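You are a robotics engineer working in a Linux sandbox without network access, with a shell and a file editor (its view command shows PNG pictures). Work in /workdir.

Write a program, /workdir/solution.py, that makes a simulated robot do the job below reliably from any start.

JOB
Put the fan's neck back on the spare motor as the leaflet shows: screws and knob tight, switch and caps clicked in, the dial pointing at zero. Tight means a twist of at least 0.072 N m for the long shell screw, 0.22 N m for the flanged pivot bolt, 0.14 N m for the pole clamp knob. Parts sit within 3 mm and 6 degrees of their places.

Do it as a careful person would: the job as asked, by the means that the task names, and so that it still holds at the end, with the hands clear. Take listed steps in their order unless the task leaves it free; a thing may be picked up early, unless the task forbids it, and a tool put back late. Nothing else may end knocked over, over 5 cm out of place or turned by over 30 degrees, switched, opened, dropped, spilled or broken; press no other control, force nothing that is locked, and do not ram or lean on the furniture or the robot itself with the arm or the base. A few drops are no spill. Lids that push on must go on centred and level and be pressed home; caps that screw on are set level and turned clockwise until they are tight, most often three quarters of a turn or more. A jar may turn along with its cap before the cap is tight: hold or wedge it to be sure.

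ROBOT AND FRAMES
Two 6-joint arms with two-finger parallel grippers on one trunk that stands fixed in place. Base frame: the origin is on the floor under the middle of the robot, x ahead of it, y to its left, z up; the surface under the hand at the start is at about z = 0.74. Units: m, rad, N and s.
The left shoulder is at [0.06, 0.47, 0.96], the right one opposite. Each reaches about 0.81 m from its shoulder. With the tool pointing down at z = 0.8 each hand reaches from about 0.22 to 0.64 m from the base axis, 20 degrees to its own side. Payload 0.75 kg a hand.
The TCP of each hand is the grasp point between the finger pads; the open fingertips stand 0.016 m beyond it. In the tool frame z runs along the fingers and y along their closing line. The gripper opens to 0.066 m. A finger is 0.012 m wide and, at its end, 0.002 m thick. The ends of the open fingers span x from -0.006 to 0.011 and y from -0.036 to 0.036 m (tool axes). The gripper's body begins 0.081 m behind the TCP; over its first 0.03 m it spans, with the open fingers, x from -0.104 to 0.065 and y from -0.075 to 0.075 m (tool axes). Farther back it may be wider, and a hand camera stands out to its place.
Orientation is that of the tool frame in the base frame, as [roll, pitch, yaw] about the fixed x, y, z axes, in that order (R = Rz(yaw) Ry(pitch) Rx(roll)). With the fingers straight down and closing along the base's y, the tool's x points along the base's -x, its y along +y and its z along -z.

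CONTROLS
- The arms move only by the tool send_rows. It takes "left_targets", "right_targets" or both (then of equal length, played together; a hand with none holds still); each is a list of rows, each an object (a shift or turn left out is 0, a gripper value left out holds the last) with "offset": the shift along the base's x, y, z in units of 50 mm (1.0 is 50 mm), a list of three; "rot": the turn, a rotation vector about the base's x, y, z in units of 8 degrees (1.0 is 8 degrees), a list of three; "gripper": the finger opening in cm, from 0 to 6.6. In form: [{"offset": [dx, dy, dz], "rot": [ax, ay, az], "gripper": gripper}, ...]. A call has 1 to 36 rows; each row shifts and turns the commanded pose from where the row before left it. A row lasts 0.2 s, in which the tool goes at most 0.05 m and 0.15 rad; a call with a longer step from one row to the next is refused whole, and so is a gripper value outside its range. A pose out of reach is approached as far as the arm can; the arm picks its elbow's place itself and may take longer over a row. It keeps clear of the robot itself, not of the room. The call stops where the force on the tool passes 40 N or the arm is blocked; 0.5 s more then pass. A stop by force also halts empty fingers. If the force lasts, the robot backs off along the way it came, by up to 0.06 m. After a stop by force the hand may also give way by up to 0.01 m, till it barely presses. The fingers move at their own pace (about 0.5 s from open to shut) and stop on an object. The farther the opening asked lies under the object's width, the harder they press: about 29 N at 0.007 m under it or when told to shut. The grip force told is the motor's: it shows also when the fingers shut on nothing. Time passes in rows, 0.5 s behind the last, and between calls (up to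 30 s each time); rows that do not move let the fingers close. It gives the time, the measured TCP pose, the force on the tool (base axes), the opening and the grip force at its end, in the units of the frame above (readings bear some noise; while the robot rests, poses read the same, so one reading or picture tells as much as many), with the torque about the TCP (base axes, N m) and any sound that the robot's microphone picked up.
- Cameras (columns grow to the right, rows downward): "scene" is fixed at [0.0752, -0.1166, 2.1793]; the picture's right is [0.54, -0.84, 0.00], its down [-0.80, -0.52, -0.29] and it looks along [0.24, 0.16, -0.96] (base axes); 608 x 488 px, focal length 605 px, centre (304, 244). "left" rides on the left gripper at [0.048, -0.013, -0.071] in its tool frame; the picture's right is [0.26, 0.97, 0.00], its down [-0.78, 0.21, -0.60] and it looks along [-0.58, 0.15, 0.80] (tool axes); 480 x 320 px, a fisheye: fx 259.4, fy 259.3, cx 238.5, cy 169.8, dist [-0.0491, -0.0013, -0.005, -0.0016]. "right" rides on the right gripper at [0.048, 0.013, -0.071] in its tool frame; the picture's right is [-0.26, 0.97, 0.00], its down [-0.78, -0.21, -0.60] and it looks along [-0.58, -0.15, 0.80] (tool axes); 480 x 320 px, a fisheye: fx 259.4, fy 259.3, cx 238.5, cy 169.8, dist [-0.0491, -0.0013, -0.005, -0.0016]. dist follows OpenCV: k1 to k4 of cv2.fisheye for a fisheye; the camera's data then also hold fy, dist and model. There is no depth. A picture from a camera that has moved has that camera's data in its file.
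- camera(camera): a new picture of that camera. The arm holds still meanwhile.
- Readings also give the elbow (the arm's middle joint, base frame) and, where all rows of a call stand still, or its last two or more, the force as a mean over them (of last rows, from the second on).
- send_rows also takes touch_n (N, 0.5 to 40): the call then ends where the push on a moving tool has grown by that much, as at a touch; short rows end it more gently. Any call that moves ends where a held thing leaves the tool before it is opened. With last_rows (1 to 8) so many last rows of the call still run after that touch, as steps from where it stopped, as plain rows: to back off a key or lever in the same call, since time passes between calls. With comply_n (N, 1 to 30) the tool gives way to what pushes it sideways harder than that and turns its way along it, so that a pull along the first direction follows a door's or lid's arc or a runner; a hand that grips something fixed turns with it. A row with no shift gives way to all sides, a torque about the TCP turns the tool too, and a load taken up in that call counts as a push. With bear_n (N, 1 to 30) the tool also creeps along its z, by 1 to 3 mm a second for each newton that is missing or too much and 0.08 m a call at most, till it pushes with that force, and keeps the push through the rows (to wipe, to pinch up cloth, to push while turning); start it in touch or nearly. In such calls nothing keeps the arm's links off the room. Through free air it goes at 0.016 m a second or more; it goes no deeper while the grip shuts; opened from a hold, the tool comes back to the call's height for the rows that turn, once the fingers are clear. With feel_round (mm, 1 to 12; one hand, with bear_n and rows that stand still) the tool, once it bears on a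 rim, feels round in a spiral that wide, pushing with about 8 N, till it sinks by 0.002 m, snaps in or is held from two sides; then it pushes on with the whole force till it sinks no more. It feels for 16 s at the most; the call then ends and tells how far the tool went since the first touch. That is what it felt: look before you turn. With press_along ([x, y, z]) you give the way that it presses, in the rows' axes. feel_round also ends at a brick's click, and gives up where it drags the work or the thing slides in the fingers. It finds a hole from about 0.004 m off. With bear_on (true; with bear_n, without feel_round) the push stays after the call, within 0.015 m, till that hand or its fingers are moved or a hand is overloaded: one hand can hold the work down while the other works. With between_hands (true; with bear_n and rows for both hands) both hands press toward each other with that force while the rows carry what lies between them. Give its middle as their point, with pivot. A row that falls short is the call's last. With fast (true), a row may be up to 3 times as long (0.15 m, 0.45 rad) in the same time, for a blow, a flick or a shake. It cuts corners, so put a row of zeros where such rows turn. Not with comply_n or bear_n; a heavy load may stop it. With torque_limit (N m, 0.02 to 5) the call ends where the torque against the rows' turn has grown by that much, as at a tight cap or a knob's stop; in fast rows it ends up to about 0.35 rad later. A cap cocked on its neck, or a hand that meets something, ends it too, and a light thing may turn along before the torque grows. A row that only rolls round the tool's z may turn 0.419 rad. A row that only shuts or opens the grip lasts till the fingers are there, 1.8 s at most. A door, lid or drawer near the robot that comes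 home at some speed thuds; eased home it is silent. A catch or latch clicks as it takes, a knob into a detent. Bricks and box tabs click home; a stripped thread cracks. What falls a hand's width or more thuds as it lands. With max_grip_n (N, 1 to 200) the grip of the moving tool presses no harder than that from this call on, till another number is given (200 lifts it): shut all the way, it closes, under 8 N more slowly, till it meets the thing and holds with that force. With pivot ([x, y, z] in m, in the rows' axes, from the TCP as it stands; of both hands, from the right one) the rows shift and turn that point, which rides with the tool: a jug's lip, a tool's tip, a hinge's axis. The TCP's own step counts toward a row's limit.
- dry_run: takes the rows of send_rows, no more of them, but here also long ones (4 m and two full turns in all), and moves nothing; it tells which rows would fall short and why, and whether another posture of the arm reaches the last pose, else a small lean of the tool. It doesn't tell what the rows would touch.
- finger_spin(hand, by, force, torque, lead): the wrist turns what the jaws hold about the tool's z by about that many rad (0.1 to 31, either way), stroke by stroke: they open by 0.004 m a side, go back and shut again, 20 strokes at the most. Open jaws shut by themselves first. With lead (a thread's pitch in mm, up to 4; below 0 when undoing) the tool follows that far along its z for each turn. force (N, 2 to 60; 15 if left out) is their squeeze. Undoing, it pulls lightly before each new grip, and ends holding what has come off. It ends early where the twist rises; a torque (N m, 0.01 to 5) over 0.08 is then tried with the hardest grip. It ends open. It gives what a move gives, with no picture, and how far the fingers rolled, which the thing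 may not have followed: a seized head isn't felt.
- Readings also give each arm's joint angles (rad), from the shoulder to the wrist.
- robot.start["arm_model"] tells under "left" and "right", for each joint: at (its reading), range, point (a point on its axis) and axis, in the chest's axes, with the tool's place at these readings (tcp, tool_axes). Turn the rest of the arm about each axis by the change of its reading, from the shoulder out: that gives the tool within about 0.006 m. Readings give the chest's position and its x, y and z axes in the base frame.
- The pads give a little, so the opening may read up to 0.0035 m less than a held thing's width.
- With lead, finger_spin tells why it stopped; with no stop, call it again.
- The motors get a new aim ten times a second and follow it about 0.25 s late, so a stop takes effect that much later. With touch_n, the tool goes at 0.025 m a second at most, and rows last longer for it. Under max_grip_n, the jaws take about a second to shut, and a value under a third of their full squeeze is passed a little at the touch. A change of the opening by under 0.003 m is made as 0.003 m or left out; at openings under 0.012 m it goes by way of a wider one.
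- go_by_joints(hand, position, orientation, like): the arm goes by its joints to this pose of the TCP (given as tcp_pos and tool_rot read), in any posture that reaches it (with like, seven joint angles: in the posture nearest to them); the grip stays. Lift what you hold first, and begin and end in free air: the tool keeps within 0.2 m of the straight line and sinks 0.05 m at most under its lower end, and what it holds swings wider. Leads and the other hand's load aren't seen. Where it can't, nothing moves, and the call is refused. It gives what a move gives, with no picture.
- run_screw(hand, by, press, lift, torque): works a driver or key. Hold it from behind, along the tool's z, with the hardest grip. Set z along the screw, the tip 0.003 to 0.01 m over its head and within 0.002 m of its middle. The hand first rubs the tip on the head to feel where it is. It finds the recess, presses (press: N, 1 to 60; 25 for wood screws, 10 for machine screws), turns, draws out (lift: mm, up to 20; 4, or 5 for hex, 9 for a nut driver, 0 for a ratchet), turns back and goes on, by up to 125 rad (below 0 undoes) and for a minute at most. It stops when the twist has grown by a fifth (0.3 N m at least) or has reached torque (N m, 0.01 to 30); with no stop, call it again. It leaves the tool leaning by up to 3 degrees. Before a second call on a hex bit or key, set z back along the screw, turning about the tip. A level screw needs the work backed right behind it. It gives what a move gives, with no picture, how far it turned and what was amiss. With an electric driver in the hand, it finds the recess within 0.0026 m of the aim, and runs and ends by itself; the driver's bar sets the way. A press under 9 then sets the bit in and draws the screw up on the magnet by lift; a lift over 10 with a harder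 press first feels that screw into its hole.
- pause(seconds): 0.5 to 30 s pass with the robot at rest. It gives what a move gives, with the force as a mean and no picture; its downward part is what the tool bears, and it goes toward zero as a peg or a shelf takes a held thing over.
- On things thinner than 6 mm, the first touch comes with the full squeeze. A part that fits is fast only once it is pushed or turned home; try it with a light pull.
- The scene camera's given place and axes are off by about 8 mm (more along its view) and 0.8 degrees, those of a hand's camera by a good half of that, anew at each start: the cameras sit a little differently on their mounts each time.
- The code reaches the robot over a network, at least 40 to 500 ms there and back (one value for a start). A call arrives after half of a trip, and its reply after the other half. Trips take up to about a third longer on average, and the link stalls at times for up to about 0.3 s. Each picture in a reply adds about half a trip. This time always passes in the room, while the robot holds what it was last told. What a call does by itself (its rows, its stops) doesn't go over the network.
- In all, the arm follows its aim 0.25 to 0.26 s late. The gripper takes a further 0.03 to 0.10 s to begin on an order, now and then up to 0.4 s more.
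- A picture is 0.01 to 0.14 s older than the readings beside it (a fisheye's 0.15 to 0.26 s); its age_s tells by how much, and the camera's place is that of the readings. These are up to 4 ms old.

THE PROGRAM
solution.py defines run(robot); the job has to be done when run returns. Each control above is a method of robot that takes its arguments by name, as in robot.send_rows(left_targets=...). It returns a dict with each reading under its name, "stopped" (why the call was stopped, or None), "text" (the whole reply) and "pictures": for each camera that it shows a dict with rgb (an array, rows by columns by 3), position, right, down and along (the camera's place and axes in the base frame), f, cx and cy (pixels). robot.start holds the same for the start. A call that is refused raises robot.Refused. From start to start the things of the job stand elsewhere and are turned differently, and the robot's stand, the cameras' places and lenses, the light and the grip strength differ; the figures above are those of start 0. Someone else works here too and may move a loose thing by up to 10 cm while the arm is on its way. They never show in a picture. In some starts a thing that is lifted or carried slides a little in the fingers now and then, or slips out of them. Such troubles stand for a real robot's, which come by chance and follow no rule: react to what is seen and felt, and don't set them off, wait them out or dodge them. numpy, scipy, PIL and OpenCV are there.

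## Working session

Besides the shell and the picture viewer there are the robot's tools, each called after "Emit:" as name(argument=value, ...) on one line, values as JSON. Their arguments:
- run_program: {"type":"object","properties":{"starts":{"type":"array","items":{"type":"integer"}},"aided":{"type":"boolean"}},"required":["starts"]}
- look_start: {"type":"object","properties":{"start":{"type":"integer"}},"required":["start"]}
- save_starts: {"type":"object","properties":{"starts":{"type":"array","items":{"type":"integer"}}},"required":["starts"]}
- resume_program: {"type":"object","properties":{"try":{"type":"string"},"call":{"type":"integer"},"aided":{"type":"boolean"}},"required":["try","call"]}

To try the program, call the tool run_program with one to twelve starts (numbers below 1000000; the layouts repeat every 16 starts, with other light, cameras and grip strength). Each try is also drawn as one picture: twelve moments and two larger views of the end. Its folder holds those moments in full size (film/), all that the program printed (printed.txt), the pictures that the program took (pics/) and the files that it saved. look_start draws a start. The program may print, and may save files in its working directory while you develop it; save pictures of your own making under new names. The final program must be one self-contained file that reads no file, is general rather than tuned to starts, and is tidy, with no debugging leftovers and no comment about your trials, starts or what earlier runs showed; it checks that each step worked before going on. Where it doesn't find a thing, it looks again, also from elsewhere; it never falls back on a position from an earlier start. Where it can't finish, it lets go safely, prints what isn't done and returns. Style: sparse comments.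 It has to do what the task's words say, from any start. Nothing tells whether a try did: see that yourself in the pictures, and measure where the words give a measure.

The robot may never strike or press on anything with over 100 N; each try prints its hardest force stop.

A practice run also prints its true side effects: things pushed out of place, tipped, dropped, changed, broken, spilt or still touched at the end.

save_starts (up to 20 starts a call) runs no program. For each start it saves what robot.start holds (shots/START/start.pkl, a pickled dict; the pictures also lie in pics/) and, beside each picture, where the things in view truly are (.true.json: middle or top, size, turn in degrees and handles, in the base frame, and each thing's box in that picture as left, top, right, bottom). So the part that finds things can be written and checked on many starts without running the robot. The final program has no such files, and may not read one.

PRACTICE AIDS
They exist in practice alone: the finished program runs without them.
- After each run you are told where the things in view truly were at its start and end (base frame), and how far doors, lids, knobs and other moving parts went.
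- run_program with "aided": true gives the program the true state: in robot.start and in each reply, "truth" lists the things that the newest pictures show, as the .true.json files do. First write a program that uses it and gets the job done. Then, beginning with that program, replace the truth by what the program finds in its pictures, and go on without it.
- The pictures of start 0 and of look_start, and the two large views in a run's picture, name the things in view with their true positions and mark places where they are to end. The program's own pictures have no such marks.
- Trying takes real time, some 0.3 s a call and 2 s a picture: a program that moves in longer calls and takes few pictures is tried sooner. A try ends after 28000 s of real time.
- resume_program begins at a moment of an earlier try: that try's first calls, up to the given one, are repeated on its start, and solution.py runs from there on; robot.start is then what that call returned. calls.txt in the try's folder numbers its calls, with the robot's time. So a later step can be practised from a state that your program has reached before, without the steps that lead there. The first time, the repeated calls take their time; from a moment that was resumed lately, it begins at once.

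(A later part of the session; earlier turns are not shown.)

```bash
cd /workdir; cat src/a_geom.py; cat src/b_shapes.py
```

```text
import itertools

import cv2
import numpy as np
from scipy.spatial import ConvexHull

MM = 0.001
DEG = np.pi / 180
TABLE = 0.74
EX, EY, EZ = np.eye(3)


# ---------------------------------------------------------------- poses

def norm(v):
    return float(np.linalg.norm(v))


def unit(v):
    v = np.asarray(v, float)
    return v / (np.linalg.norm(v, axis=-1, keepdims=True) + 1e-12)


def rot(w):
    return cv2.Rodrigues(np.asarray(w, float))[0]


def rotvec(R):
    w = np.array([R[2, 1] - R[1, 2], R[0, 2] - R[2, 0], R[1, 0] - R[0, 1]]) / 2
    s, c = norm(w), (np.trace(R) - 1) / 2
    if s < 1e-4:
        return w if c > 0 else cv2.Rodrigues(np.ascontiguousarray(R))[0].ravel()
    return w * np.arctan2(s, c) / s


def pose(p=(0, 0, 0), R=None):
    T = np.eye(4)
    T[:3, 3] = p
    if R is not None:
        T[:3, :3] = R
    return T


def shift(x=0.0, y=0.0, z=0.0):
    """A translation given in millimetres."""
    return pose(np.array([x, y, z]) * MM)


def turn(axis, degrees):
    return pose(R=rot(np.asarray(axis) * degrees * DEG))


def inv(T):
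    return pose(-T[:3, :3].T @ T[:3, 3], T[:3, :3].T)


def apply(T, points):
    return np.asarray(points) @ T[:3, :3].T + T[:3, 3]


def exp(x):
    return pose(x[:3], rot(x[3:6]))


def log(T):
    return np.r_[T[:3, 3], rotvec(T[:3, :3])]


def about(point, w):
    R = rot(w)
    return pose(point - R @ point, R)


def skew(v):
    return np.array([[0, -v[2], v[1]], [v[2], 0, -v[0]], [-v[1], v[0], 0]])


def adjoint(T):
    R = T[:3, :3]
    A = np.zeros((6, 6))
    A[:3, :3] = A[3:, 3:] = R
    A[:3, 3:] = skew(T[:3, 3]) @ R
    return A


def spread(mm, degrees):
    """Covariance of a pose from standard deviations along and about its axes."""
    return np.diag(np.r_[np.ones(3) * mm * MM, np.ones(3) * degrees * DEG] ** 2)


def heading(v):
    return np.arctan2(v[1], v[0]) / DEG


def angle(a, b):
    return np.arccos(np.clip(unit(a) @ unit(b), -1, 1)) / DEG


def wrap(degrees, period=360):
    return (degrees + period / 2) % period - period / 2


# ---------------------------------------------------------------- solids (sizes in millimetres)

GRAZE = 0.15 * MM


def line(a, b, step=1.0):
    """Samples of an edge: rows of point and tangent."""
    a, b = np.array(a, float), np.array(b, float)
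    n = max(1, round(norm(b - a) / step))
    s = (np.arange(n)[:, None] + 0.5) / n
    return np.hstack([(a + s * (b - a)) * MM, np.tile(unit(b - a), (n, 1))])


def outline(corners, step=1.0):
    return np.vstack([line(a, b, step) for a, b in zip(corners, np.roll(corners, -1, 0))])


def circle(r, z, x=0.0, y=0.0):
    n = max(16, round(2 * np.pi * r))
    a = (np.arange(n) + 0.5) * 2 * np.pi / n
    c, s, o = np.cos(a), np.sin(a), np.zeros(n)
    return np.stack([(x + r * c) * MM, (y + r * s) * MM, o + z * MM, -s, c, o], 1)


def moved(T, edges):
    return np.hstack([apply(T, edges[:, :3]), edges[:, 3:] @ T[:3, :3].T])


def span(planes, origin, rays):
    """Where rays from one origin enter and leave a convex set of planes."""
    rate = rays @ planes[:, :3].T
    rate[np.abs(rate) < 1e-9] = 1e-9
    t = -(planes[:, :3] @ origin + planes[:, 3]) / rate
    return np.maximum(np.where(rate < 0, t, 0).max(1), 0), np.where(rate > 0, t, 9).min(1)


class Hull:
    def __init__(self, corners, drawn=True):
        self.corners = np.array(corners, float) * MM
        hull = ConvexHull(self.corners)
        self.planes = np.unique(hull.equations.round(7), axis=0)
        edges = [np.zeros((0, 6))]
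        for i, j in itertools.product(range(len(hull.simplices)), range(3)):
            k = hull.neighbors[i, j]
            if drawn and k > i and hull.equations[i, :3] @ hull.equations[k, :3] < 0.95:
                edges.append(line(*self.corners[np.delete(hull.simplices[i], j)] / MM))
        self.creases = np.vstack(edges)

    def edges(self, eye):
        return self.creases

    def hit(self, origin, rays):
        near, far = span(self.planes + [0, 0, 0, GRAZE], origin, rays)
        return np.where(near < far, near, np.inf)

    def distance(self, points):
        return (points @ self.planes[:, :3].T + self.planes[:, 3]).max(-1)


def box(x, y, z, drawn=True):
    """Each side is a (from, to) pair, or a width about zero."""
    sides = [s if isinstance(s, tuple) else (-s / 2, s / 2) for s in (x, y, z)]
    return Hull(list(itertools.product(*sides)), drawn)


class Lathe:
    """A closed (radius, height) profile turned about z; half keeps only the side with that sign of x."""

    CELL = 0.1

    def __init__(self, profile, place=None, half=0, drawn=True):
        P = np.array(profile, float)
        self.place = np.eye(4) if place is None else place
        self.back, self.half, self.drawn = inv(self.place), half, drawn
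        r, low, high = P[:, 0].max(), P[:, 1].min(), P[:, 1].max()
        self.bound = box((-r * (half <= 0), r * (half >= 0)), 2 * r, (low, high), False)
        self.corners = apply(self.place, self.bound.corners)
        self.low = low - 1
        solid = np.zeros((int((high - low + 2) / self.CELL), int((r + 1) / self.CELL)), np.uint8)
        cv2.fillPoly(solid, [np.round((P - [0, self.low]) / self.CELL).astype(np.int32)], 1)
        outer, inner = (cv2.distanceTransform(m, cv2.DIST_L2, 5) for m in (1 - solid, solid))
        self.field = (outer - inner + solid) * self.CELL * MM
        creases, bends, walls = [np.zeros((0, 6))], [np.zeros((0, 10))], []
        for a, b, c in zip(np.roll(P, 1, 0), P, np.roll(P, -1, 0)):
            if b[0] > 0 and angle(b - a, c - b) > 32:
                creases.append(circle(*b))
            elif b[0] > 0:
                ring = circle(*b)
                bends.append(np.hstack([ring, np.tile(np.r_[b - a, c - b], (len(ring), 1))]))
            if abs(c[1] - b[1]) > 0.01 and b[0] + c[0] > 0:
                walls.append(line([b[0], 0, b[1]], [c[0], 0, c[1]]))
        if half:
            creases += [outline([(0, s * p[0], p[1]) for p in P]) for s in (1, -1)]
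        self.creases, self.bends, self.walls = np.vstack(creases), np.vstack(bends), np.vstack(walls)

    def edges(self, eye):
        if not self.drawn:
            return np.zeros((0, 6))
        e = apply(self.back, eye)
        r, z, dr, dz = self.walls[:, [0, 2, 3, 5]].T
        cos = (r + dr / dz * (e[2] - z)) / (np.hypot(e[0], e[1]) + 1e-9)
        ok = np.abs(cos) < 0.98
        B = self.bends
        out, up = ((e[:2] - B[:, :2]) * unit(B[:, :2])).sum(1), e[2] - B[:, 2]
        found = [self.creases, B[(B[:, 7] * out - B[:, 6] * up) * (B[:, 9] * out - B[:, 8] * up) < 0, :6]]
        for side in (1, -1):
            a = np.arctan2(e[1], e[0]) + side * np.arccos(cos[ok])
            c, s = np.cos(a), np.sin(a)
            points = np.stack([r[ok] * c, r[ok] * s, z[ok]], 1)
            normals = np.stack([dz[ok] * c, dz[ok] * s, -dr[ok]], 1)
            found.append(np.hstack([points, unit(np.cross(normals, points - e))]))
        found = np.vstack(found)
        return moved(self.place, found[found[:, 0] * self.half >= 0])

    def inner_distance(self, x, y, z):
        rows, cols = self.field.shape
        u, v = np.sqrt(x * x + y * y) / (self.CELL * MM), (z / MM - self.low) / self.CELL
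        i, j = np.clip(v, 0, rows - 1), np.minimum(u, cols - 1)
        beyond = np.sqrt((u - j) ** 2 + (v - i) ** 2) * (self.CELL * MM)
        return self.field[(i + 0.5).astype(np.int32), (j + 0.5).astype(np.int32)] + beyond

    def hit(self, origin, rays):
        origin, rays = apply(self.back, origin), rays @ self.place[:3, :3]
        near, far = span(self.bound.planes + [0, 0, 0, GRAZE], origin, rays)
        depth = np.full(len(rays), np.inf)
        ids = np.flatnonzero(near < far)
        t = near[ids]
        while len(ids):
            d = self.inner_distance(*(origin + rays[ids] * t[:, None]).T)
            inside = d < -GRAZE
            depth[ids[inside]] = t[inside]
            t = t + np.maximum(0.8 * d, 0) + 0.6 * MM
            on = ~inside & (t < far[ids])
            ids, t = ids[on], t[on]
        return depth

    def distance(self, points):
        p = apply(self.back, points)
        d = self.inner_distance(p[..., 0], p[..., 1], p[..., 2])
        return np.maximum(d, -self.half * p[..., 0]) if self.half else d


def tube(outer, z0, z1, inner=0.0, place=None, drawn=True):
    return Lathe([(inner, z0), (outer, z0), (outer, z1), (inner, z1)], place, drawn=drawn)


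class Shape:
    """Solids, and marks: further edges drawn on them."""

    def __init__(self, solids, marks=()):
        self.solids, self.marks = solids, list(marks)
        corners = np.vstack([s.corners for s in solids])
        self.low, self.high = corners.min(0), corners.max(0)
        self.middle = (self.low + self.high) / 2
        self.radius = norm(self.high - self.low) / 2

    def hit(self, origin, rays):
        return np.min([s.hit(origin, rays) for s in self.solids], 0)

    def distance(self, points):
        return np.min([s.distance(points) for s in self.solids], 0)

    def edges(self, eye):
        return np.vstack([s.edges(eye) for s in self.solids] + self.marks)


# ---------------------------------------------------------------- what the things look like

def lying(z):
    """Lays a lathe's axis along x at height z; its own x then points down."""
    return shift(z=z) @ turn(EY, 90)


def bench_shape():
    plate, seat, lug_top, post_top, cheek, gap = ~8.9, ~55.7, ~57.4, ~78.9, ~71.1, ~19.0
    saddle, side, lug, under = (~-168.0, ~-146.4), ~33.3, ~19.1, ~47.9
    step, mount = ~39.7, ~26.3
    solids = [
        box((~-175.9, step), ~93.8, (0, plate)),
        box((step, ~179.2), (~-72.9, ~86.6), (0, plate)),
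        box((~-100.1, ~-44.6), ~59.5, (plate, ~44.9)),
        box(saddle, 2 * gap, (plate, seat), False),
        box(saddle, (gap, side), (plate, cheek)),
        box(saddle, (-side, -gap), (plate, cheek)),
        box((~-13.8, ~15.6), ~30.8, (plate, under)),
        tube(lug, under, lug_top),
        box((~10.0, mount), ~28.0, (under, lug_top), False),
        tube(~7.3, lug_top, post_top, ~3.3),
        box((mount, ~51.9), (~-33.6, ~28.6), (~47.0, ~101.7)),
        Lathe([(0, -82), (40, -82), (58, -60), (64, 0), (68, 72), (0, 72)], shift(108, 0, 66) @ turn(EX, 90), drawn=False),
        tube(22, 60, 90, place=shift(108, 0, 66) @ turn(EX, 90), drawn=False),
        tube(4, 60, 155, place=shift(108, 0, 66) @ turn(EX, 90), drawn=False),
    ]
    head, apart = ~3.2, ~38.2
    marks = [circle(head, plate + 0.3, x, y) for x in (~-130.1, ~20.7) for y in (-apart, apart)]
    marks += [line((x, -gap, seat), (x, gap, seat)) for x in saddle]
    return Shape(solids, marks)


def stands_shape():
    rack_top, block_top, tray, rail, rails, seat_top = ~25.8, ~69.8, ~5.3, ~7.1, (~-172.8, ~-128.1), ~11.9
    solids = [
        box((~27.7, ~61.8), (~-286.1, ~-156.3), (0, rack_top)),
        box((~-14.2, ~35.1), (~-384.4, ~-334.8), (0, block_top)),
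        box((~-184.3, ~-116.7), (~-156.0, ~-96.3), (0, tray)),
        box(rails, (~-142.0, ~-137.1), (tray, rail)),
        box(rails, (~-114.2, ~-109.7), (tray, rail)),
        box((~-140.4, ~-110.3), (~-376.3, ~-346.2), (0, seat_top)),
        box((~-209.3, ~-191.7), (~-321.2, ~-281.6), (0, ~8.4)),
    ]
    row = ~44.8
    marks = [circle(~2.8, rack_top, row, ~-231.2), circle(~2.8, rack_top, row, ~-265.2),
             circle(~3.7, block_top, ~10.6, ~-359.6), circle(~5.2, seat_top, ~-125.3, ~-361.3)]
    return Shape(solids, marks)


def table_shape():
    seams = [line((x, -700, 0), (x, 560, 0), 2) for x in (~-289.6, ~-121.1, ~47.7)]
    return Shape([box((-295, 385), (-700, 560), (-30, 0), False)], seams)


def lower_shape():
    rim, floor, outer, inner, top, eye, lobe = ~31.0, ~5.1, 48.0, ~45.1, ~30.2, ~71.2, ~17.8
    end, pipe, bore, post, under, fence = ~-106.4, ~19.4, ~16.2, ~34.7, ~21.3, ~10.9
    bowl = Lathe([(0, 0), (~34.1, 0), (~43.4, 12), (outer, 24), (outer, rim), (inner, rim), (~42.2, 13), (~38.2, floor), (0, floor)])
    lip, lip_end = ~13.4, end + 2
    trough = Lathe([(lip, end), (pipe, end), (pipe, -46), (bore, -46), (bore, lip_end), (lip, lip_end)], lying(rim), 1)
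    thick, thin, hole, shoulder, post_top = ~4.9, ~4.1, ~2.2, rim, ~34.2
    posts = [Lathe([(hole, floor), (thick, floor), (thick, shoulder), (thin, shoulder), (thin, post_top), (hole, post_top)],
                   shift(y=y)) for y in (-post, post)]
    web = ~12.9
    solids = [bowl, trough, tube(lobe, under, top, ~7.9, shift(eye)), box((46, eye - 12), 2 * web, (under, top), False)]
    marks = [line((47, y, top), (eye - 13, y, top)) for y in (-web, web)]
    wall = ~1.1
    for x0, x1, y in ((~-34.0, ~-16.9, ~16.9), (~-14.7, ~14.9, ~14.3), (~17.0, ~34.2, ~16.8)):
        for w in (0, wall):
            marks.append(outline([(x0 - w, -y - w, fence), (x1 + w, -y - w, fence), (x1 + w, y + w, fence), (x0 - w, y + w, fence)]))
    return Shape(solids + posts, marks)


def upper_shape():
    top, hole, end, pipe, post = ~31.0, ~3.7, ~-106.3, ~19.5, ~34.7
    dome = Lathe([(45, 0), (48, 0), (~47.7, 8), (~45.8, 15), (~43.0, 21), (~39.0, 26), (34, ~29.5), (27, top), (hole, top),
                  (hole, 28), (27, 28), (40, 19)])
    trough = Lathe([(13, end), (pipe, end), (pipe, -42), (16, -42), (16, end + 2), (13, end + 2)], lying(0), -1)
    boss, bore, boss_top = ~7.2, ~2.8, ~30.2
    solids = [tube(boss, 22, boss_top, bore, shift(y=y)) for y in (-post, post)]
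    solids += [tube(~8.3, 22, ~36.5, ~5.7, shift(~32.0)), tube(~7.3, 17, ~31.3, ~3.0, shift(~-79.3))]
    return Shape([dome, trough] + solids)


def switch_shape():
    side, height = ~27.8, ~28.0
    return Shape([box(side, side, (0, height)), tube(3.0, height, 62.0)])


def dial_shape():
    deck = ~13.0
    return Shape([tube(~17.0, 0, deck), box(~32.0, ~7.0, (deck, ~22.5))])


def bush_shape():
    neck, hole = ~6.1, ~2.8
    return Shape([tube(~4.8, 0, neck, hole), tube(~7.9, neck, ~17.4, hole)])


def bolt_shape():
    under, over = ~23.0, ~25.0
    return Shape([tube(~2.8, 0, under), tube(~10.5, under, over), tube(~5.2, over, ~29.5)])


def knob_shape():
    under, neck = ~15.9, ~10.6
    return Shape([tube(~2.5, 0, neck), tube(~4.7, neck, under), tube(~15.2, under, ~24.9)])


def screw_shape():
    under = 40.5
    return Shape([tube(2.1, 0, under), tube(4.4, under, 44.0)])


def ring_shape():
    return Shape([tube(~18.6, 0, ~7.4, ~8.7)])


def washer_shape():
    return Shape([tube(~13.9, 0, ~3.6, ~8.3)])


def cap_shape():
    r = ~17.5
    return Shape([Lathe([(0, 0), (r, 0), (r, ~11.7), (~15.5, 14.0), (0, 14.0)])])


def capacitor_shape():
    return Shape([box(~31.4, ~13.4, (0, ~29.3))])


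def terminal_shape():
    return Shape([box(~31.5, ~13.6, (0, ~23.4))])


def sleeve_shape():
    half = ~26.5
    return Shape([tube(~16.0, -half, half, 13.0)])
```

```bash
cd /workdir; cat dev/tl.py dev/vis0.py dev/ba.py dev/a5.py dev/a6.py dev/am.py
```

```text
import pickle,cv2,numpy as np,glob,sys
def load(n):
    d=glob.glob(f'/workdir/runs/{int(n):03d}_*')[0]
    return pickle.load(open(d+'/log.pkl','rb'))
def pics(L):
    return [(h,p) for n,k,r in L[1:] for h,p in r.get('pictures',{}).items()]
def undist(p,f=500,W=800,H=600,pitch=0,yaw=0):
    from scipy.spatial.transform import Rotation as Rot
    u,v=np.meshgrid(np.arange(W)-W/2,np.arange(H)-H/2)
    d=np.stack([-u,-v,np.full_like(u,f)],-1)@Rot.from_euler('xy',[pitch,yaw],degrees=True).as_matrix().T
    r=np.hypot(d[...,0],d[...,1])+1e-9; th=np.arctan2(r,d[...,2]); k=p['dist']
    td=th*(1+k[0]*th**2+k[1]*th**4+k[2]*th**6+k[3]*th**8)
    return cv2.remap(np.ascontiguousarray(p['rgb'][:,:,::-1]),(p['cx']+p['f']*td*d[...,0]/r).astype('f4'),(p['cy']+p['fy']*td*d[...,1]/r).astype('f4'),cv2.INTER_CUBIC)
def grid(ims,n):
    ims=list(ims)
    while len(ims)%n: ims.append(ims[0]*0)
    return np.vstack([np.hstack(ims[i:i+n]) for i in range(0,len(ims),n)])
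def ld(n,s): return pickle.load(open(f'/workdir/runs/{int(n):03d}_start{s}/log.pkl','rb'))
def tagged(L):
    out=[];last=L[0][2]
    for n,k,r in L[1:]:
        if 'clock' in r: last=r
        for h,p in r.get('pictures',{}).items():
            p=dict(p,tag=k.get('tag'),hand=h,read={a:b for a,b in last.items() if a!='pictures'},truth=r.get('truth')); out.append(p)
    return out
def lab(im,t):
    im=np.ascontiguousarray(im); cv2.putText(im,str(t),(3,14),0,0.5,(0,255,0),1); return im
def show(im,n='a'): cv2.imwrite(f'/workdir/v/{n}.png',im)
def aim(p,X,f=1200,W=320,H=320):
    R=np.array([p['right'],p['down'],p['along']]); d=R@(np.array(X)-p['position']); d/=np.linalg.norm(d)
    return undist(p,f,W,H,-np.degrees(np.arcsin(d[1])),np.degrees(np.arctan2(d[0],d[2])))
exec(open('/workdir/src/a_geom.py').read())
from tl import *
GAMMA=2.2
class Pic:
    def __init__(s,d):
        s.d=d; s.rgb=np.ascontiguousarray(d['rgb']); s.f=np.array([d['f'],d.get('fy',d['f'])]); s.c=np.array([d['cx'],d['cy']]); s.k=d.get('dist')
        U,_,V=np.linalg.svd(np.array([d['right'],d['down'],d['along']]).T); s.told=pose(d['position'],U@V); s.T=s.told.copy()
        s.im=cv2.GaussianBlur(s.rgb.astype('f4'),(0,0),0.6); im=s.lin=cv2.GaussianBlur((s.rgb.astype('f4')/255)**GAMMA,(0,0),0.6)
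        s.gx=cv2.Scharr(im,-1,1,0)/32; s.gy=cv2.Scharr(im,-1,0,1)/32; s.mask=np.ones(im.shape[:2],bool)
    def project(s,X):
        if s.k is None: return X[...,:2]/X[...,2:]*s.f+s.c
        r=np.hypot(X[...,0],X[...,1])+1e-12; t=np.arctan2(r,X[...,2]); u=np.minimum(t,1.35)**2; k=s.k
        return X[...,:2]*(t*(1+u*(k[0]+u*(k[1]+u*(k[2]+u*k[3]))))/r)[...,None]*s.f+s.c
    def rays(s,uv):
        m=(np.asarray(uv,float)-s.c)/s.f
        if s.k is None: return unit(np.concatenate([m,np.ones_like(m[...,:1])],-1))
        r=np.linalg.norm(m,axis=-1,keepdims=True)+1e-12; t=r.copy(); k=s.k
        for _ in range(12): u=np.minimum(t,1.35)**2; t=r/(1+u*(k[0]+u*(k[1]+u*(k[2]+u*k[3]))))
        return np.concatenate([m/r*np.sin(t),np.cos(t)],-1)
    def inside(s,uv,m=3):
        H,W=s.mask.shape; ok=(uv[:,0]>m)&(uv[:,0]<W-1-m)&(uv[:,1]>m)&(uv[:,1]<H-1-m)
        ok[ok]=s.mask[uv[ok,1].round().astype(int),uv[ok,0].round().astype(int)]; return ok
    def visible(s,shape,C,others=(),px=2.0):
        eye=inv(C)[:3,3]; E=shape.edges(eye); X=apply(C,E[:,:3]); dist=np.linalg.norm(X,axis=1)
        uv=s.project(X); tn=s.project(X+E[:,3:]@C[:3,:3].T*1e-5)-uv; ln=np.linalg.norm(tn,axis=1)*100
        keep=np.diff(np.floor(np.cumsum(np.r_[0,np.minimum(ln/px,1)])))>0
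        ids=np.flatnonzero(keep&s.inside(uv))
        if len(ids): ids=ids[shape.hit(eye,unit(E[ids,:3]-eye))>dist[ids]-0.0001]
        for o,Co in others:
            if len(ids): B=inv(Co); ids=ids[o.hit(B[:3,3],unit(X[ids])@Co[:3,:3])>dist[ids]-0.0005]
        return E[ids],uv[ids],unit(tn[ids])[:,::-1]*[1,-1],ids
    def profiles(s,uv,n,R,step=0.5):
        o=np.arange(-R,R+1e-6,step); P=(uv[:,None]+o[:,None]*n[:,None]).astype('f4')
        gx=cv2.remap(s.gx,P,None,cv2.INTER_CUBIC); gy=cv2.remap(s.gy,P,None,cv2.INTER_CUBIC)
        gn=np.linalg.norm(gx*n[:,None,:1]+gy*n[:,None,1:],axis=-1); gt=np.linalg.norm(gx*n[:,None,1:]-gy*n[:,None,:1],axis=-1)
        L=cv2.remap(s.lin,P,None,cv2.INTER_LINEAR).clip(0)+0.003
        return o,gn,gt,np.linalg.norm((gx*n[:,None,:1]+gy*n[:,None,1:])*(255/GAMMA)*L**(1/GAMMA-1),axis=-1)
    def match(s,uv,n,R):
        o,g,gt,gs=s.profiles(uv,n,R+1)
        pk=(g[:,1:-1]>g[:,:-2])&(g[:,1:-1]>=g[:,2:])&(g[:,1:-1]>2*gt[:,1:-1])&(gs[:,1:-1]>4)
        sc=pk*np.sqrt(gs[:,1:-1])*np.exp(-0.5*(o[1:-1]/R*1.3)**2); j=sc.argmax(1)+1; i=np.arange(len(uv))
        a,b,c=g[i,j-1],g[i,j],g[i,j+1]; d=o[j]+0.25*(a-c)/np.minimum(a-2*b+c,-1e-6)
        b=gs[i,j]; w=(sc.max(1)>0)*b/(b+12)
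        return np.where(w>0,d,0),w
def ortho(p,c,z,half=(0.1,0.1),res=0.0004,T=None):
    T=p.T if T is None else T
    x=c[0]+half[0]-np.arange(0,2*half[0],res); y=c[1]+half[1]-np.arange(0,2*half[1],res)
    X=np.stack(np.broadcast_arrays(x[:,None],y[None],z),-1)
    return cv2.remap(p.rgb[:,:,::-1].copy(),p.project(apply(inv(T),X)).astype('f4'),None,cv2.INTER_CUBIC)
def overlay(p,items,k=2,crop=None,size=None):
    uvs=[]
    for i,(sh,C) in enumerate(items):
        uvs.append(p.visible(sh,C,[it for j,it in enumerate(items) if j!=i],px=1.5 if k>3 else 2.5)[1])
    uv=np.vstack(uvs) if uvs else np.zeros((0,2))
    H,W=p.rgb.shape[:2]; c=np.array([(W-1)/2,(H-1)/2]) if crop is None else np.array(crop); size=size or (int(W*k),int(H*k))
    sg=-1 if p.k is not None else 1
    M=np.array([[sg*k,0,size[0]/2-sg*k*c[0]],[0,sg*k,size[1]/2-sg*k*c[1]]],float)
    im=cv2.warpAffine(p.rgb[:,:,::-1].copy(),M,size,flags=cv2.INTER_CUBIC)
    for q in uv@M[:,:2].T+M[:,2]: cv2.circle(im,tuple(np.round(q*8).astype(int)),7,(255,255,0),-1,cv2.LINE_AA,3)
    return im
def truthpose(t,sh,tiltaxis=None):
    R=turn(EZ,t['yaw'])@turn(EY,t['tilt'])
    return pose(t['centre'])@R@pose(-sh.middle)
def fingermask(P):
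    m=np.percentile(np.array([p.rgb[...,0].astype('f4')-p.rgb[...,2] for p in P]),60,axis=0)
    k=(m>0.5*np.median(m[40:120,150:330])).astype('u1')
    return cv2.erode(k,np.ones((9,9),'u1'))>0
def jac(p,X,n):
    # residual derivative for a camera-frame twist applied to points X
    u=p.project(X); G=np.stack([((p.project(X+e*1e-6)-u)*n).sum(1)/1e-6 for e in np.eye(3)],1)
    return np.hstack([G,np.cross(X,G)])
def gather(p,items,T,px=2.0):
    its=[(s,inv(T)@W) for s,W in items]; out=[]
    near=[i for i,(s,C) in enumerate(its) if s.radius>0.08 or p.inside(p.project(apply(C,s.middle[None]+np.array([[0,0,0],[1,0,0],[-1,0,0],[0,1,0],[0,-1,0]])*s.radius*0.6))).any()]
    for i in near:
        s,C=its[i]; c=apply(C,s.middle)
        oth=[its[j] for j in near if j!=i and angle(c,apply(its[j][1],its[j][0].middle))*DEG<s.radius/norm(c)+its[j][0].radius/norm(apply(its[j][1],its[j][0].middle))]
        E,uv,n,ids=p.visible(s,C,oth,px)
        if len(E): out.append((i,E,apply(C,E[:,:3]),uv,n))
    return out
def fitcam(p,items,coarse=0,Rs=(6,4,3,2,1.5),prior=(6,2)):
    T0=p.T.copy(); W0=np.linalg.inv(spread(*prior))
    for it,R in enumerate(Rs):
        G=gather(p,items,p.T)
        if not G: return 0,0,W0
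        X=np.vstack([g[2] for g in G]); n=np.vstack([g[4] for g in G])
        if it==0 and coarse:
            best=(-1,0); k=max(1,len(X)//300); st=2.5/p.f[0]
            for w in itertools.product(np.arange(-coarse*DEG,coarse*DEG,st),np.arange(-coarse*DEG,coarse*DEG,st),np.arange(-coarse*DEG*0.7,coarse*DEG*0.7,st*1.7)):
                u=p.project(X[::k]@rot(w).T).round().astype(int); u=np.clip(u,0,np.array(p.mask.shape[::-1])-1)
                gx,gy=p.gx[u[:,1],u[:,0]],p.gy[u[:,1],u[:,0]]; m=n[::k]
                g=np.maximum(0,np.linalg.norm(gx*m[:,:1]+gy*m[:,1:],axis=1)-2*np.linalg.norm(gx*m[:,1:]-gy*m[:,:1],axis=1))*p.mask[u[:,1],u[:,0]]*300; sc=(g/(g+15)).mean()
                if sc>best[0]: best=(sc,w)
            p.T=p.T@pose(R=rot(best[1]).T); X=X@rot(best[1]).T
        for _ in range(2):
            uv=p.project(X); d,w=p.match(uv,n,R); m=uv+n*d[:,None]
            for _ in range(3):
                r=((m-p.project(X))*n).sum(1); J=jac(p,X,n); ww=w/(1+(r/(0.3*R))**2)*0.5
                H=J.T@(J*ww[:,None]); dx=np.linalg.solve(H+W0,J.T@(ww*r)-W0@log(inv(p.T)@T0))
                X=apply(exp(dx),X); p.T=p.T@inv(exp(dx))
    return len(r),(w*(np.abs(r)<0.8)).mean(),H+W0
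import json
def shot(s,c='scene'):
    d=pickle.load(open(f'/workdir/shots/{s}/start.pkl','rb')); T={}
    for k in ('scene','left','right'):
        for t in json.load(open(f'/workdir/shots/{s}/pics/000_{k}.true.json'))['things']: T[t['name']]=t
    return Pic(d['pictures'][c]),T
def onplane(p,uv,z):
    d=p.T[:3,:3]@p.rays(uv); return p.T[:3,3]+d*(z-p.T[2,3])/d[2]
def tri(obs):
    rs=[(p.T[:3,3]-getattr(p,'sh',0),p.T[:3,:3]@p.rays(uv)) for p,uv in obs]
    return np.linalg.solve(sum(np.eye(3)-np.outer(d,d) for o,d in rs),sum((np.eye(3)-np.outer(d,d))@o for o,d in rs))
def gridlines(im,c,half,res,o=(0,0)):
    for x in np.arange(-1,1,0.02):
        i=int(round((c[0]+half[0]-x-o[0])/res)); j=int(round((c[1]+half[1]-x-o[1])/res))
        if 0<i<im.shape[0]: im[i,::4]=(255,255,0); cv2.putText(im,str(round(x*1000)),(0,i),0,0.4,(0,255,0))
        if 0<j<im.shape[1]: im[::4,j]=(255,255,0); cv2.putText(im,str(round(x*1000)),(j-10,10),0,0.4,(0,255,0))
    return im
from vis0 import *
import re,time
from scipy.spatial import cKDTree
np.set_printoptions(linewidth=200,suppress=True,precision=2)
SRC='/workdir/src/b_shapes.py'
class Models:
    def __init__(s):
        s.txt=open(SRC).read(); s.ms=list(re.finditer(r'~(-?\d+\.?\d*)',s.txt)); s.x=np.array([float(m[1]) for m in s.ms]); s.x0=s.x.copy()
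        s.owner=[re.findall(r'def (\w+)_shape',s.txt[:m.start()])[-1] for m in s.ms]
        c=itertools.count(); s.g=dict(globals()); s.g['PP']=s.x; exec(re.sub(r'~(-?\d+\.?\d*)',lambda m:f'PP[{next(c)}]',s.txt),s.g)
        s.names=re.findall(r'def (\w+)_shape',s.txt); s.build()
    def build(s): s.S={n:s.g[n+'_shape']() for n in s.names}
    def perturbed(s,free):
        out={n:[] for n in s.names}
        for i,n in enumerate(s.owner):
            if n in free:
                s.x[i]+=0.003; sh=s.g[n+'_shape'](); s.x[i]-=0.003
                for so in sh.solids: so.field=None
                out[n].append((i,sh))
        return out
    def save(s,sd=None):
        c=itertools.count(); open(SRC,'w').write(re.sub(r'~(-?\d+\.?\d*)',lambda m:'~%.1f'%s.x[next(c)],s.txt))
    def report(s,sd,free):
        for n in s.names:
            if n in free: print(n,' '.join('%.1f%s'%(s.x[i],'?' if sd[i]>0.3 else '')+('(%+.1f)'%(s.x[i]-s.x0[i]) if abs(s.x[i]-s.x0[i])>0.7 else '') for i,o in enumerate(s.owner) if o==n))
NAMES={'toothed tilt ring':'ring','red fibre washer':'washer','grey pivot cap':'cap','black capacitor':'capacitor','orange terminal block':'terminal','black pole sleeve':'sleeve','rotary speed switch':'switch','pointer dial':'dial','lower neck shell':'lower','upper neck shell':'upper','rubber cord bush':'bush','flanged pivot bolt':'bolt','pole clamp knob':'knob','long shell screw':'screw'}
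def benchof(T): 
    c=T['yellow cross screwdriver']['centre']; return pose([0.515+round((c[0]-0.519)*20)/20,0.135+round((c[1]+0.225)*20)/20,TABLE])
def world(T,S):
    W={}; B=benchof(T)
    for n in ('bench','stands','table'): W[n]=B
    for n,t in T.items():
        if n not in NAMES: continue
        k=NAMES[n]; R=turn(EZ,t['yaw'])@turn(EY,t['tilt'])
        if k in('lower','upper'): R=R@turn(EZ,90)
        if k=='sleeve': R=turn(EZ,t['yaw'])@turn(EX,90)
        if k=='screw' or (k in('bolt','switch','knob') and t['tilt'] not in(0,180)): continue
        W[k]=pose(t['centre'])@R@pose(-S[k].middle)
        if t['tilt']==0 and k!='sleeve' and t['foot_top_z'][0]==0.74: W[k][2,3]=TABLE
    W['screw']=B@shift(40,-177,4); W['screw_2']=B@shift(40,-205,4)
    return W
class Set:
    def __init__(s,run,st,M):
        L=ld(run,st); s.key=(run,st); s.start=L[0][2]; s.P=[Pic(p) for p in tagged(L) if p['hand']!='scene']; s.T={t['name']:t for t in L[0][2]['truth']}; s.W=world(s.T,M.S)
        for h in ('left','right'):
            Q=[p for p in s.P if p.d['hand']==h]
            if Q:
                m=fingermask(Q)
                for p in Q: p.mask=m
        for p in s.P: p.q=0;p.H=np.eye(6)
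        try:
            W,Ts=pickle.load(open('/workdir/dev/state_%d_%d.pkl'%s.key,'rb')); s.W.update(W)
            for p,t in zip(s.P,Ts): p.T,p.q,p.H=t
        except FileNotFoundError: pass
    def items(s,M): return [(M.S[n.split('_')[0]],W) for n,W in s.W.items()]
    def save(s): pickle.dump((s.W,[(p.T,p.q,p.H) for p in s.P]),open('/workdir/dev/state_%d_%d.pkl'%s.key,'wb'))
    def view(s,M,i,**k): p=s.P[i]; return lab(overlay(p,[(a,inv(p.T)@W) for a,W in s.items(M)],**k),(s.key[1],i,round(float(p.q),2)))
def seam(p,uv,n,R):
    o=np.arange(-R-2,R+2.01,0.5); g=np.log(cv2.remap(p.im,(uv[:,None]+o[:,None]*n[:,None]).astype('f4'),None,cv2.INTER_CUBIC).mean(-1).clip(1)+5)
    v=np.minimum(g[:,:-8],g[:,8:])-g[:,4:-4]; j=v.argmax(1)+4; i=np.arange(len(g)); j=j+np.stack([g[i,j-1],g[i,j],g[i,j+1]]).argmin(0)-1
    a,b,c=g[i,j-1],g[i,j],g[i,j+1]
    return o[j]+np.clip(0.25*(a-c)/np.maximum(a-2*b+c,1e-6),-.5,.5),(v.max(1)>0.1)*0.7
def step(M,sets,R,free=(),minq=0.2,moveobj=True):
    npar=len(M.x); idx={}; N=npar
    for s in sets:
        for n in s.W:
            if n not in('bench','stands','table') and moveobj: idx[s.key,n]=N; N+=6
    H=np.zeros((N,N)); b=np.zeros(N); per=M.perturbed(free); back=[]
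    H[range(npar),range(npar)]+=1/1.5**2
    for (k,n),i in idx.items(): H[i:i+6,i:i+6]+=np.linalg.inv(spread([2,2,0.001],[0.001,0.001,2]) if n not in getattr(step,'loose',()) else spread(2,3))
    for s in sets:
        names=list(s.W); items=s.items(M)
        for p in s.P:
            if p.q<minq: continue
            G=gather(p,items,p.T); Js=[];rs=[];ws=[];Jc=[]
            for i,E,X,uv,n in G:
                nm=names[i]; d,w=p.match(uv,n,R)
                if nm=='table':
                    d2,w2=seam(p,uv,n,R); k=E[:,0]>-0.28; d[k]=d2[k]; w[k]=w2[k]
                J=jac(p,X,n); A=np.zeros((len(X),N)); C=inv(p.T)@s.W[nm]
                if (s.key,nm) in idx: j=idx[s.key,nm]; A[:,j:j+6]=J@adjoint(inv(p.T)@pose(s.W[nm][:3,3]))
                eye=inv(C)[:3,3]; pl=per[nm.split('_')[0]]
                if pl:
                    E0=items[i][0].edges(eye); ids=cKDTree(E0*[1,1,1,.001,.001,.001]).query(E*[1,1,1,.001,.001,.001])[1]
                for j,sh in pl:
                    E1=sh.edges(eye)
                    D=E1[ids,:3]-E[:,:3] if len(E1)==len(E0) else np.ones((len(E),3))
                    if np.abs(D).max()>3e-5: D=E1[cKDTree(E1[:,:3]).query(E[:,:3])[1],:3]-E[:,:3]; D-=E[:,3:]*(D*E[:,3:]).sum(1,keepdims=True)
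                    D[np.abs(D).max(1)>3e-5]=0
                    A[:,j]=(J[:,:3]*(D@C[:3,:3].T)).sum(1)/0.003
                Js.append(A);Jc.append(J);rs.append(d);ws.append(w)
            if not Js: continue
            A=np.vstack(Js);J=np.vstack(Jc);r=np.concatenate(rs);w=np.concatenate(ws); p.q=(w*(np.abs(r)<0.8)).mean(); w=w/(1+(r/(0.35*R))**2)*0.5
            Hc=J.T@(J*w[:,None])+np.linalg.inv(spread(3,1)); p.H=Hc; Hac=A.T@(J*w[:,None]); bc=J.T@(w*r); Hi=np.linalg.inv(Hc)
            H+=A.T@(A*w[:,None])-Hac@Hi@Hac.T; b+=A.T@(w*r)-Hac@Hi@bc; back.append((p,Hi,bc,Hac))
    for s in sets:
        ks=[(idx[s.key,NAMES[n]],(np.array(t['centre'])-apply(s.W[NAMES[n]],M.S[NAMES[n]].middle))[:2]) for n,t in s.T.items() if n in NAMES and (s.key,NAMES[n]) in idx and NAMES[n] not in('screw','bolt','sleeve','switch')]
        if len(ks)<2: continue
        C=(np.eye(len(ks))-1/len(ks))/0.0002**2
        for a in (0,1):
            ii=np.array([k[0]+a for k in ks]); e=np.array([k[1][a] for k in ks]); H[np.ix_(ii,ii)]+=C; b[ii]+=C@np.clip(e-np.median(e),-0.002,0.002)
        s.err=np.array([k[1] for k in ks])*1000
    Hinv=np.linalg.inv(H); dx=Hinv@b; M.x+=dx[:npar]; M.build()
    for s in sets:
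        for n in s.W:
            if (s.key,n) in idx: j=idx[s.key,n]; c=pose(s.W[n][:3,3]); s.W[n]=c@exp(dx[j:j+6])@inv(c)@s.W[n]
    for p,Hi,bc,Hac in back: p.T=p.T@inv(exp(Hi@(bc-Hac.T@dx)))
    print('R',R,'n',len(back),'q',np.mean([p.q for p,*_ in back]).round(3))
    return np.sqrt(np.diag(Hinv))[:npar]

def yawsearch(s,M):
    for n,t in s.T.items():
        k=NAMES.get(n)
        if k in('bolt','switch','knob') and k not in s.W:
            best=(-1,0)
            P=sorted(s.P,key=lambda p:norm(p.T[:3,3]-t['centre'])+9*(not p.inside(p.project(apply(inv(p.T),[t['centre']])),20)[0]))[:4]
            for y in range(0,360,4):
                W=pose(t['centre'])@turn(EZ,y)@turn(EY,t['tilt'])@pose(-M.S[k].middle); sc=0
                for p in P:
                    E,uv,nn,_=p.visible(M.S[k],inv(p.T)@W)
                    if len(E): sc+=p.match(uv,nn,2)[1].sum()
                if sc>best[0]: best=(sc,W)
            s.W[k]=best[1]
step.loose=('bolt','switch','sleeve','screw','screw_2','knob')
from ba import *
M=Models(); t0=time.time()
s=Set(5,int(sys.argv[1]),M)
for p in s.P:
    p.T=p.told.copy(); n,p.q,p.H=fitcam(p,s.items(M),4.5,(8,6,4,3,2))
print([(i,round(float(p.q),2)) for i,p in enumerate(s.P)],time.time()-t0); s.save()
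if sys.argv[1]=='0': show(grid([s.view(M,i) for i in (9,19,16,54)],2))
from ba import *
M=Models(); t0=time.time()
sets=[Set(5,k,M) for k in (0,11,7)]
for s in sets: yawsearch(s,M)
for R in (6,5,4,4,3,3,2.5,2): sd=step(M,sets,R,M.names,0.22)
M.report(sd,M.names); M.save()
for s in sets: s.save(); print(s.err.T); print([(i,round(float(p.q),2)) for i,p in enumerate(s.P) if p.q<0.33])
print(time.time()-t0)
s=sets[0]; show(grid([s.view(M,i,k=3,size=(960,640),crop=(240,140)) for i in (8,19,16,1)],2))
from ba import *
from scipy.spatial.transform import Rotation as Rot
rv=rot
exec(open('kin0.py').read())
def grav(K,q,cx=-0.015):
    R=np.eye(3); t=np.zeros(3); A=[];P=[]
    for i in range(6):
        A.append(R@K.ax[i]); P.append(R@K.pt[i]+t); Ri=rv(K.ax[i]*(q[i]-K.at[i])); t=t+R@(K.pt[i]-Ri@K.pt[i]); R=R@Ri
    p=R@K.p+t; Rt=R@K.R
    ms=[(1,0.8,0.3*P[1]+0.7*P[2]),(2,0.75,0.45*P[2]+0.55*P[4]),(5,0.9,p+Rt@[cx,0,-0.115])]
    return np.array([sum(A[j]@np.cross(c-P[j],[0,0,-9.81*m]) for k,m,c in ms if k>=j) for j in range(6)])
def samples(s,h,off,minq=0.36):
    K=Kin(s.start['arm_model'][h]); out=[]
    for i,p in enumerate(s.P):
        if p.d['hand']!=h: continue
        r=p.d['read']; q=K.ik(*rpose(r,h),joints(r,h)); tp,tR,J=K.fk(q,True)
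        T=p.T.copy(); T[:3,3]+=off
        e=log(inv(p.told)@T); A=adjoint(inv(p.told)@pose(tp))
        out.append(dict(i=i,p=p,q=q,e=e,J=A@J,g=grav(K,q),ok=p.q>minq,A=A,tool=pose(tp,tR)))
    return out
if __name__=='__main__':
    M=Models()
    for k in (0,7):
        s=Set(5,k,M)
        for h in ('left',):
            S=samples(s,h,[-0.0042,-0.0035,0])
            print(k,h)
            for d in S:
                if d['ok']: print(d['i'],d['q'],'g',d['g'][1:],'cam e',np.round(d['e']*1000,0),'dq',np.round(np.linalg.solve(d['J'],d['e'])*1000))
            break
        break
    for k in (0,11,7):
        s=Set(5,k,M)
        for h in ('left','right'):
            S=[d for d in samples(s,h,[-0.0042,-0.0035,0]) if d['ok']]
            for name,F in (('off',lambda d:[np.ones(6)]),('lin',lambda d:[np.ones(6),d['g']]),('sgn',lambda d:[np.ones(6),np.tanh(d['g']/0.03)]),('both',lambda d:[np.ones(6),d['g'],np.tanh(d['g']/0.03)])):
                A=np.vstack([np.hstack([np.eye(6)]+[d['J']*f for f in F(d)]) for d in S]); e=np.concatenate([d['e'] for d in S]); w=np.tile([1,1,1,.2,.2,.2],len(S))*2000
                x=np.linalg.solve(A.T@(A*w[:,None]**2)+np.eye(A.shape[1])/0.03**2,A.T@(e*w*w)); r=(e-A@x).reshape(-1,6)
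                print(k,h,name,len(S),np.median(np.abs(r),0)*1480, np.round(x*1000).astype(int).reshape(-1,6).tolist() if name=='both' else '')
```

```bash
cd /workdir; cat solution.py
```

```text
import numpy as np, cv2, pickle, time, os
from scipy.spatial.transform import Rotation as Rot
LOG=[]
def unit(v): v=np.asarray(v,float); return v/np.linalg.norm(v)
def rv(v): return Rot.from_rotvec(v).as_matrix()
def Rz(d): return rv([0,0,np.radians(d)])
def Ry(d): return rv([0,np.radians(d),0])
def Rx(d): return rv([np.radians(d),0,0])
DOWN=np.diag([-1.,1,-1])
class B:
    def __init__(s,robot):
        s.r=robot; s.last=robot.start; LOG.append(('start',{},robot.start))
        s.cmd={h:s.pose(h) for h in ('left','right')}
    def pose(s,h):
        return np.array(s.last[h+'_tcp_pos']),Rot.from_euler('xyz',s.last[h+'_tool_rot']).as_matrix()
    def call(s,name,**k):
        r=getattr(s.r,name)(**k); LOG.append((name,dict(k,cmd=dict(s.cmd)),r))
        if 'left_tcp_pos' in r: s.last=r
        return r
    def rows(s,h,p,R,g=None,step=0.045,turn=0.14,hold=0):
        p0,R0=s.cmd[h]; d=np.asarray(p)-p0; w=Rot.from_matrix(R@R0.T).as_rotvec()
        n=max(1,int(np.ceil(max(np.linalg.norm(d)/step,np.linalg.norm(w)/turn))))
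        row={'offset':list(d/n/0.05),'rot':list(np.degrees(w)/n/8)}
        if g is not None: row['gripper']=g
        return [row]*n+[{'offset':[0,0,0]}]*hold
    def move(s,h,p,R,g=None,step=0.045,turn=0.14,hold=0,**k):
        rows=s.rows(h,p,R,g,step,turn,hold); s.cmd[h]=(np.array(p,float),R)
        while rows:
            r=s.call('send_rows',**{h+'_targets':rows[:36]},**k); rows=rows[36:]
            if r['stopped']: print('STOP',r['stopped']); break
        pm,Rm=s.pose(h)
        print(h,'t',r['clock'],'to',np.round(p,4),'err mm',np.round((pm-p)*1000,1),'deg',np.round(np.degrees(Rot.from_matrix(Rm@R.T).as_rotvec()),2),'F',r[h+'_contact_force'],'w',r[h+'_width'],list(r['pictures']))
        return r
    def pic(s,h): return s.call('camera',camera=h)
def run(robot):
    try: main(B(robot))
    finally: pickle.dump(LOG,open('log.pkl','wb'))
class Kin:
    def __init__(s,m):
        idx=[0,1,3,4,5,6]
        s.at=np.array(m['at'])[idx]; s.pt=np.array(m['point'])[idx]+[0,0,0.96]; s.ax=np.array([unit(a) for a in np.array(m['axis'])[idx]])
        s.p=np.array(m['tcp'])+[0,0,0.96]; s.R=Rot.from_matrix(np.array(m['tool_axes']).T).as_matrix(); s.rng=np.array(m['range'])[idx]
    def fk(s,q,jac=False):
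        R=np.eye(3); t=np.zeros(3); A=[];P=[]
        for i in range(6):
            A.append(R@s.ax[i]); P.append(R@s.pt[i]+t)
            Ri=rv(s.ax[i]*(q[i]-s.at[i])); t=t+R@(s.pt[i]-Ri@s.pt[i]); R=R@Ri
        p=R@s.p+t
        if jac: return p,R@s.R,np.vstack([np.cross(A,p-np.array(P)).T,np.array(A).T])
        return p,R@s.R
    def ik(s,p,R,q):
        q=np.array(q,float)
        for _ in range(60):
            a,b,J=s.fk(q,True); e=np.r_[p-a,Rot.from_matrix(R@b.T).as_rotvec()]
            if np.abs(e).max()<1e-7: break
            d=np.linalg.solve(J.T@J+1e-6*np.eye(6),J.T@e); q+=d*min(1,0.3/np.abs(d).max())
        return q
def joints(r,h): return np.array(r[h+'_joint angles'])[[0,1,3,4,5,6]]
def rpose(r,h): return np.array(r[h+'_tcp_pos']),Rot.from_euler('xyz',r[h+'_tool_rot']).as_matrix()
CAM={'left':np.array([0.048,-0.013,-0.071]),'right':np.array([0.048,0.013,-0.071])}
def gpts():
    P=[]
    for z,w,x in ((0.016,0.036,0.01),(-0.02,0.05,0.015),(-0.05,0.07,0.02)):
        P+=[(a*x,b*w,z) for a in(-1,1) for b in(-1,1)]
    P+=[(x,y,z) for x in(-0.104,-0.06,-0.02,0.02,0.065) for y in(-0.075,-0.04,0,0.04,0.075) for z in(-0.081,-0.111)]
    P+=[(0.06,y,-0.06) for y in (-0.025,0,0.025)]
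    P+=[(x,y,z) for x in(-0.13,-0.09,-0.045,0,0.04) for y in(-0.04,0,0.04) for z in(-0.14,-0.18)]
    return np.array(P)
GP=gpts()
def clear(p,R,sh):
    X=GP@R.T+p; Y=X-[sh[0],sh[1],0]
    d=X[:,2].min()-0.785
    for lo,hi in (((0.55,0.05,0.7),(0.72,0.22,0.88)),((0.33,0.09,0.7),(0.56,0.19,0.815)),((0.50,-0.245,0.7),(0.54,-0.21,0.952)),((0.62,-0.03,0.7),(0.66,0.06,0.83)),((0.62,0.25,0.7),(0.9,0.75,1.0))):
        d=min(d,np.linalg.norm(np.maximum(0,np.maximum(lo-Y,Y-hi)),axis=1).min()-0.02)
    return d
class J:
    def __init__(s,b,h,sh):
        s.b=b;s.h=h;s.K=Kin(b.r.start['arm_model'][h]);s.q=s.K.ik(*b.cmd[h],joints(b.last,h));s.sh=sh
    def solve(s,p,R):
        S=s.K.pt[1]; w=p-0.2*R[:,2]-S
        if not 0.2<np.linalg.norm(w)<0.595: return None
        az=np.arctan2(w[1],w[0])*s.K.ax[0][2]
        best=None
        for q6 in (-2,0,2):
            q=s.K.ik(p,R,[az,0.6,1.1,0,1.4,q6])
            a,b=s.K.fk(q)
            if np.linalg.norm(a-p)<1e-4 and np.abs(b-R).max()<1e-3 and (q>s.K.rng[:,0]+0.06).all() and (q<s.K.rng[:,1]-0.06).all() and q[4]>0.25 and abs(q[3])<1.5: return q
    def rows(s,qs,g=None):
        rows=[]
        for q in qs:
            p,R=s.K.fk(q); p0,R0=s.b.cmd[s.h]
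            rows.append({'offset':list((p-p0)/0.05),'rot':list(np.degrees(Rot.from_matrix(R@R0.T).as_rotvec())/8)}); s.b.cmd[s.h]=(p,R); s.q=q
            if g is not None: rows[-1]['gripper']=g
        return rows
    def send(s,qs,g=None,**k):
        while len(qs):
            r=s.b.call('send_rows',**{s.h+'_targets':s.rows(qs[:36],g)},**k); qs=qs[36:]
            LOG[-1][1]['q']=(s.h,s.q.copy())
            if r['stopped'] or 'out of reach' in r['text']: print('STOP',r['stopped'],[l for l in r['text'].split('\n') if 'reach' in l])
        return r
    def line(s,a,b):
        n=1
        while True:
            qs=[a+(b-a)*i/n for i in range(n+1)]; F=[s.K.fk(q) for q in qs]
            if all(np.linalg.norm(F[i+1][0]-F[i][0])<0.047 and Rot.from_matrix(F[i+1][1]@F[i][1].T).magnitude()<0.145 for i in range(n)): return qs[1:]
            n+=1+n//5
    def up(s,q,k):
        q=q.copy(); q[1]-=k; q[4]=min(q[4]+k,2.1); return q
    def go(s,q,g=None):
        for k in (0,0.1,0.2,0.3,0.45):
            W=[s.q,s.up(s.q,k),s.up(q,k),q] if k else [s.q,q]
            qs=sum([s.line(W[i],W[i+1]) for i in range(len(W)-1)],[])
            if min(clear(*s.K.fk(x),s.sh) for x in qs)>0:
                s.send(qs+[q,q],g); return True
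        return False
    def view(s,T,az,el,d,lean=25):
        R=Rz(az)@Ry(-(90-el-lean))@DOWN
        dirn=Rz(az)@np.array([np.cos(np.radians(el)),0,-np.sin(np.radians(el))])
        for dd in (d,d+0.02,d+0.04,d+0.07):
            p=np.array(T)-dirn*dd-R@(CAM[s.h]*[1,0,1])
            if clear(p,R,s.sh)>0.002:
                q=s.solve(p,R)
                if q is not None: return q
    def tour(s,V):
        V=[(n,q) for n,q in V if q is not None]
        print(s.h,len(V))
        while V:
            i=int(np.argmin([np.abs((q-s.q)*[2,2,2,1,1,1]).max() for n,q in V])); n,q=V.pop(i)
            if s.go(q): s.b.pic(s.h); LOG[-1][1]['tag']=n
def main(b):
    t0=time.time()
    T={t['name']:np.array(t['centre']) for t in b.r.start['truth']}
    sh=T['yellow cross screwdriver']-[0.519,-0.225,0.848]; sh[2]=0
    l=J(b,'left',sh); r=J(b,'right',sh)
    r.go(r.solve(np.array([0.3,-0.45,1.0]),DOWN))
    for i in range(8): r.send([r.q])
    for i in range(8): r.send([r.q+np.array([0.001,0,0,0,0,0])*j for j in (1,2,3,4)])
    V=[]
    for n,p in [('post',sh+[0.525,0.14,0.79]),('block',sh+[0.45,0.14,0.77]),('saddle',sh+[0.36,0.14,0.78])]+[(n,T[n]) for n in ('lower neck shell','upper neck shell','black pole sleeve','rotary speed switch','flanged pivot bolt')]:
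        for az,el in ((-30,88),(-30,55),(-100,62),(50,62),(-170,70),(110,75)):
            V.append(((n,az,el),l.view(p,az,el,0.13)))
    l.tour(V)
    l.go(l.solve(np.array([0.3,0.45,1.0]),DOWN))
    V=[]
    for n,p in [('rack',sh+[0.555,-0.07,0.77]),('rails',sh+[0.345,0.01,0.745]),('handle',sh+[0.519,-0.229,0.9]),('stand',sh+[0.519,-0.225,0.8])]+[(n,T[n]) for n in ('toothed tilt ring','black capacitor','red fibre washer','grey pivot cap','pointer dial','rubber cord bush','pole clamp knob','orange terminal block')]:
        for az,el in ((40,88),(45,45),(110,62),(-40,62)):
            V.append(((n,az,el),r.view(p,az,el,0.13)))
    r.tour(V)
    print('real',time.time()-t0)
```

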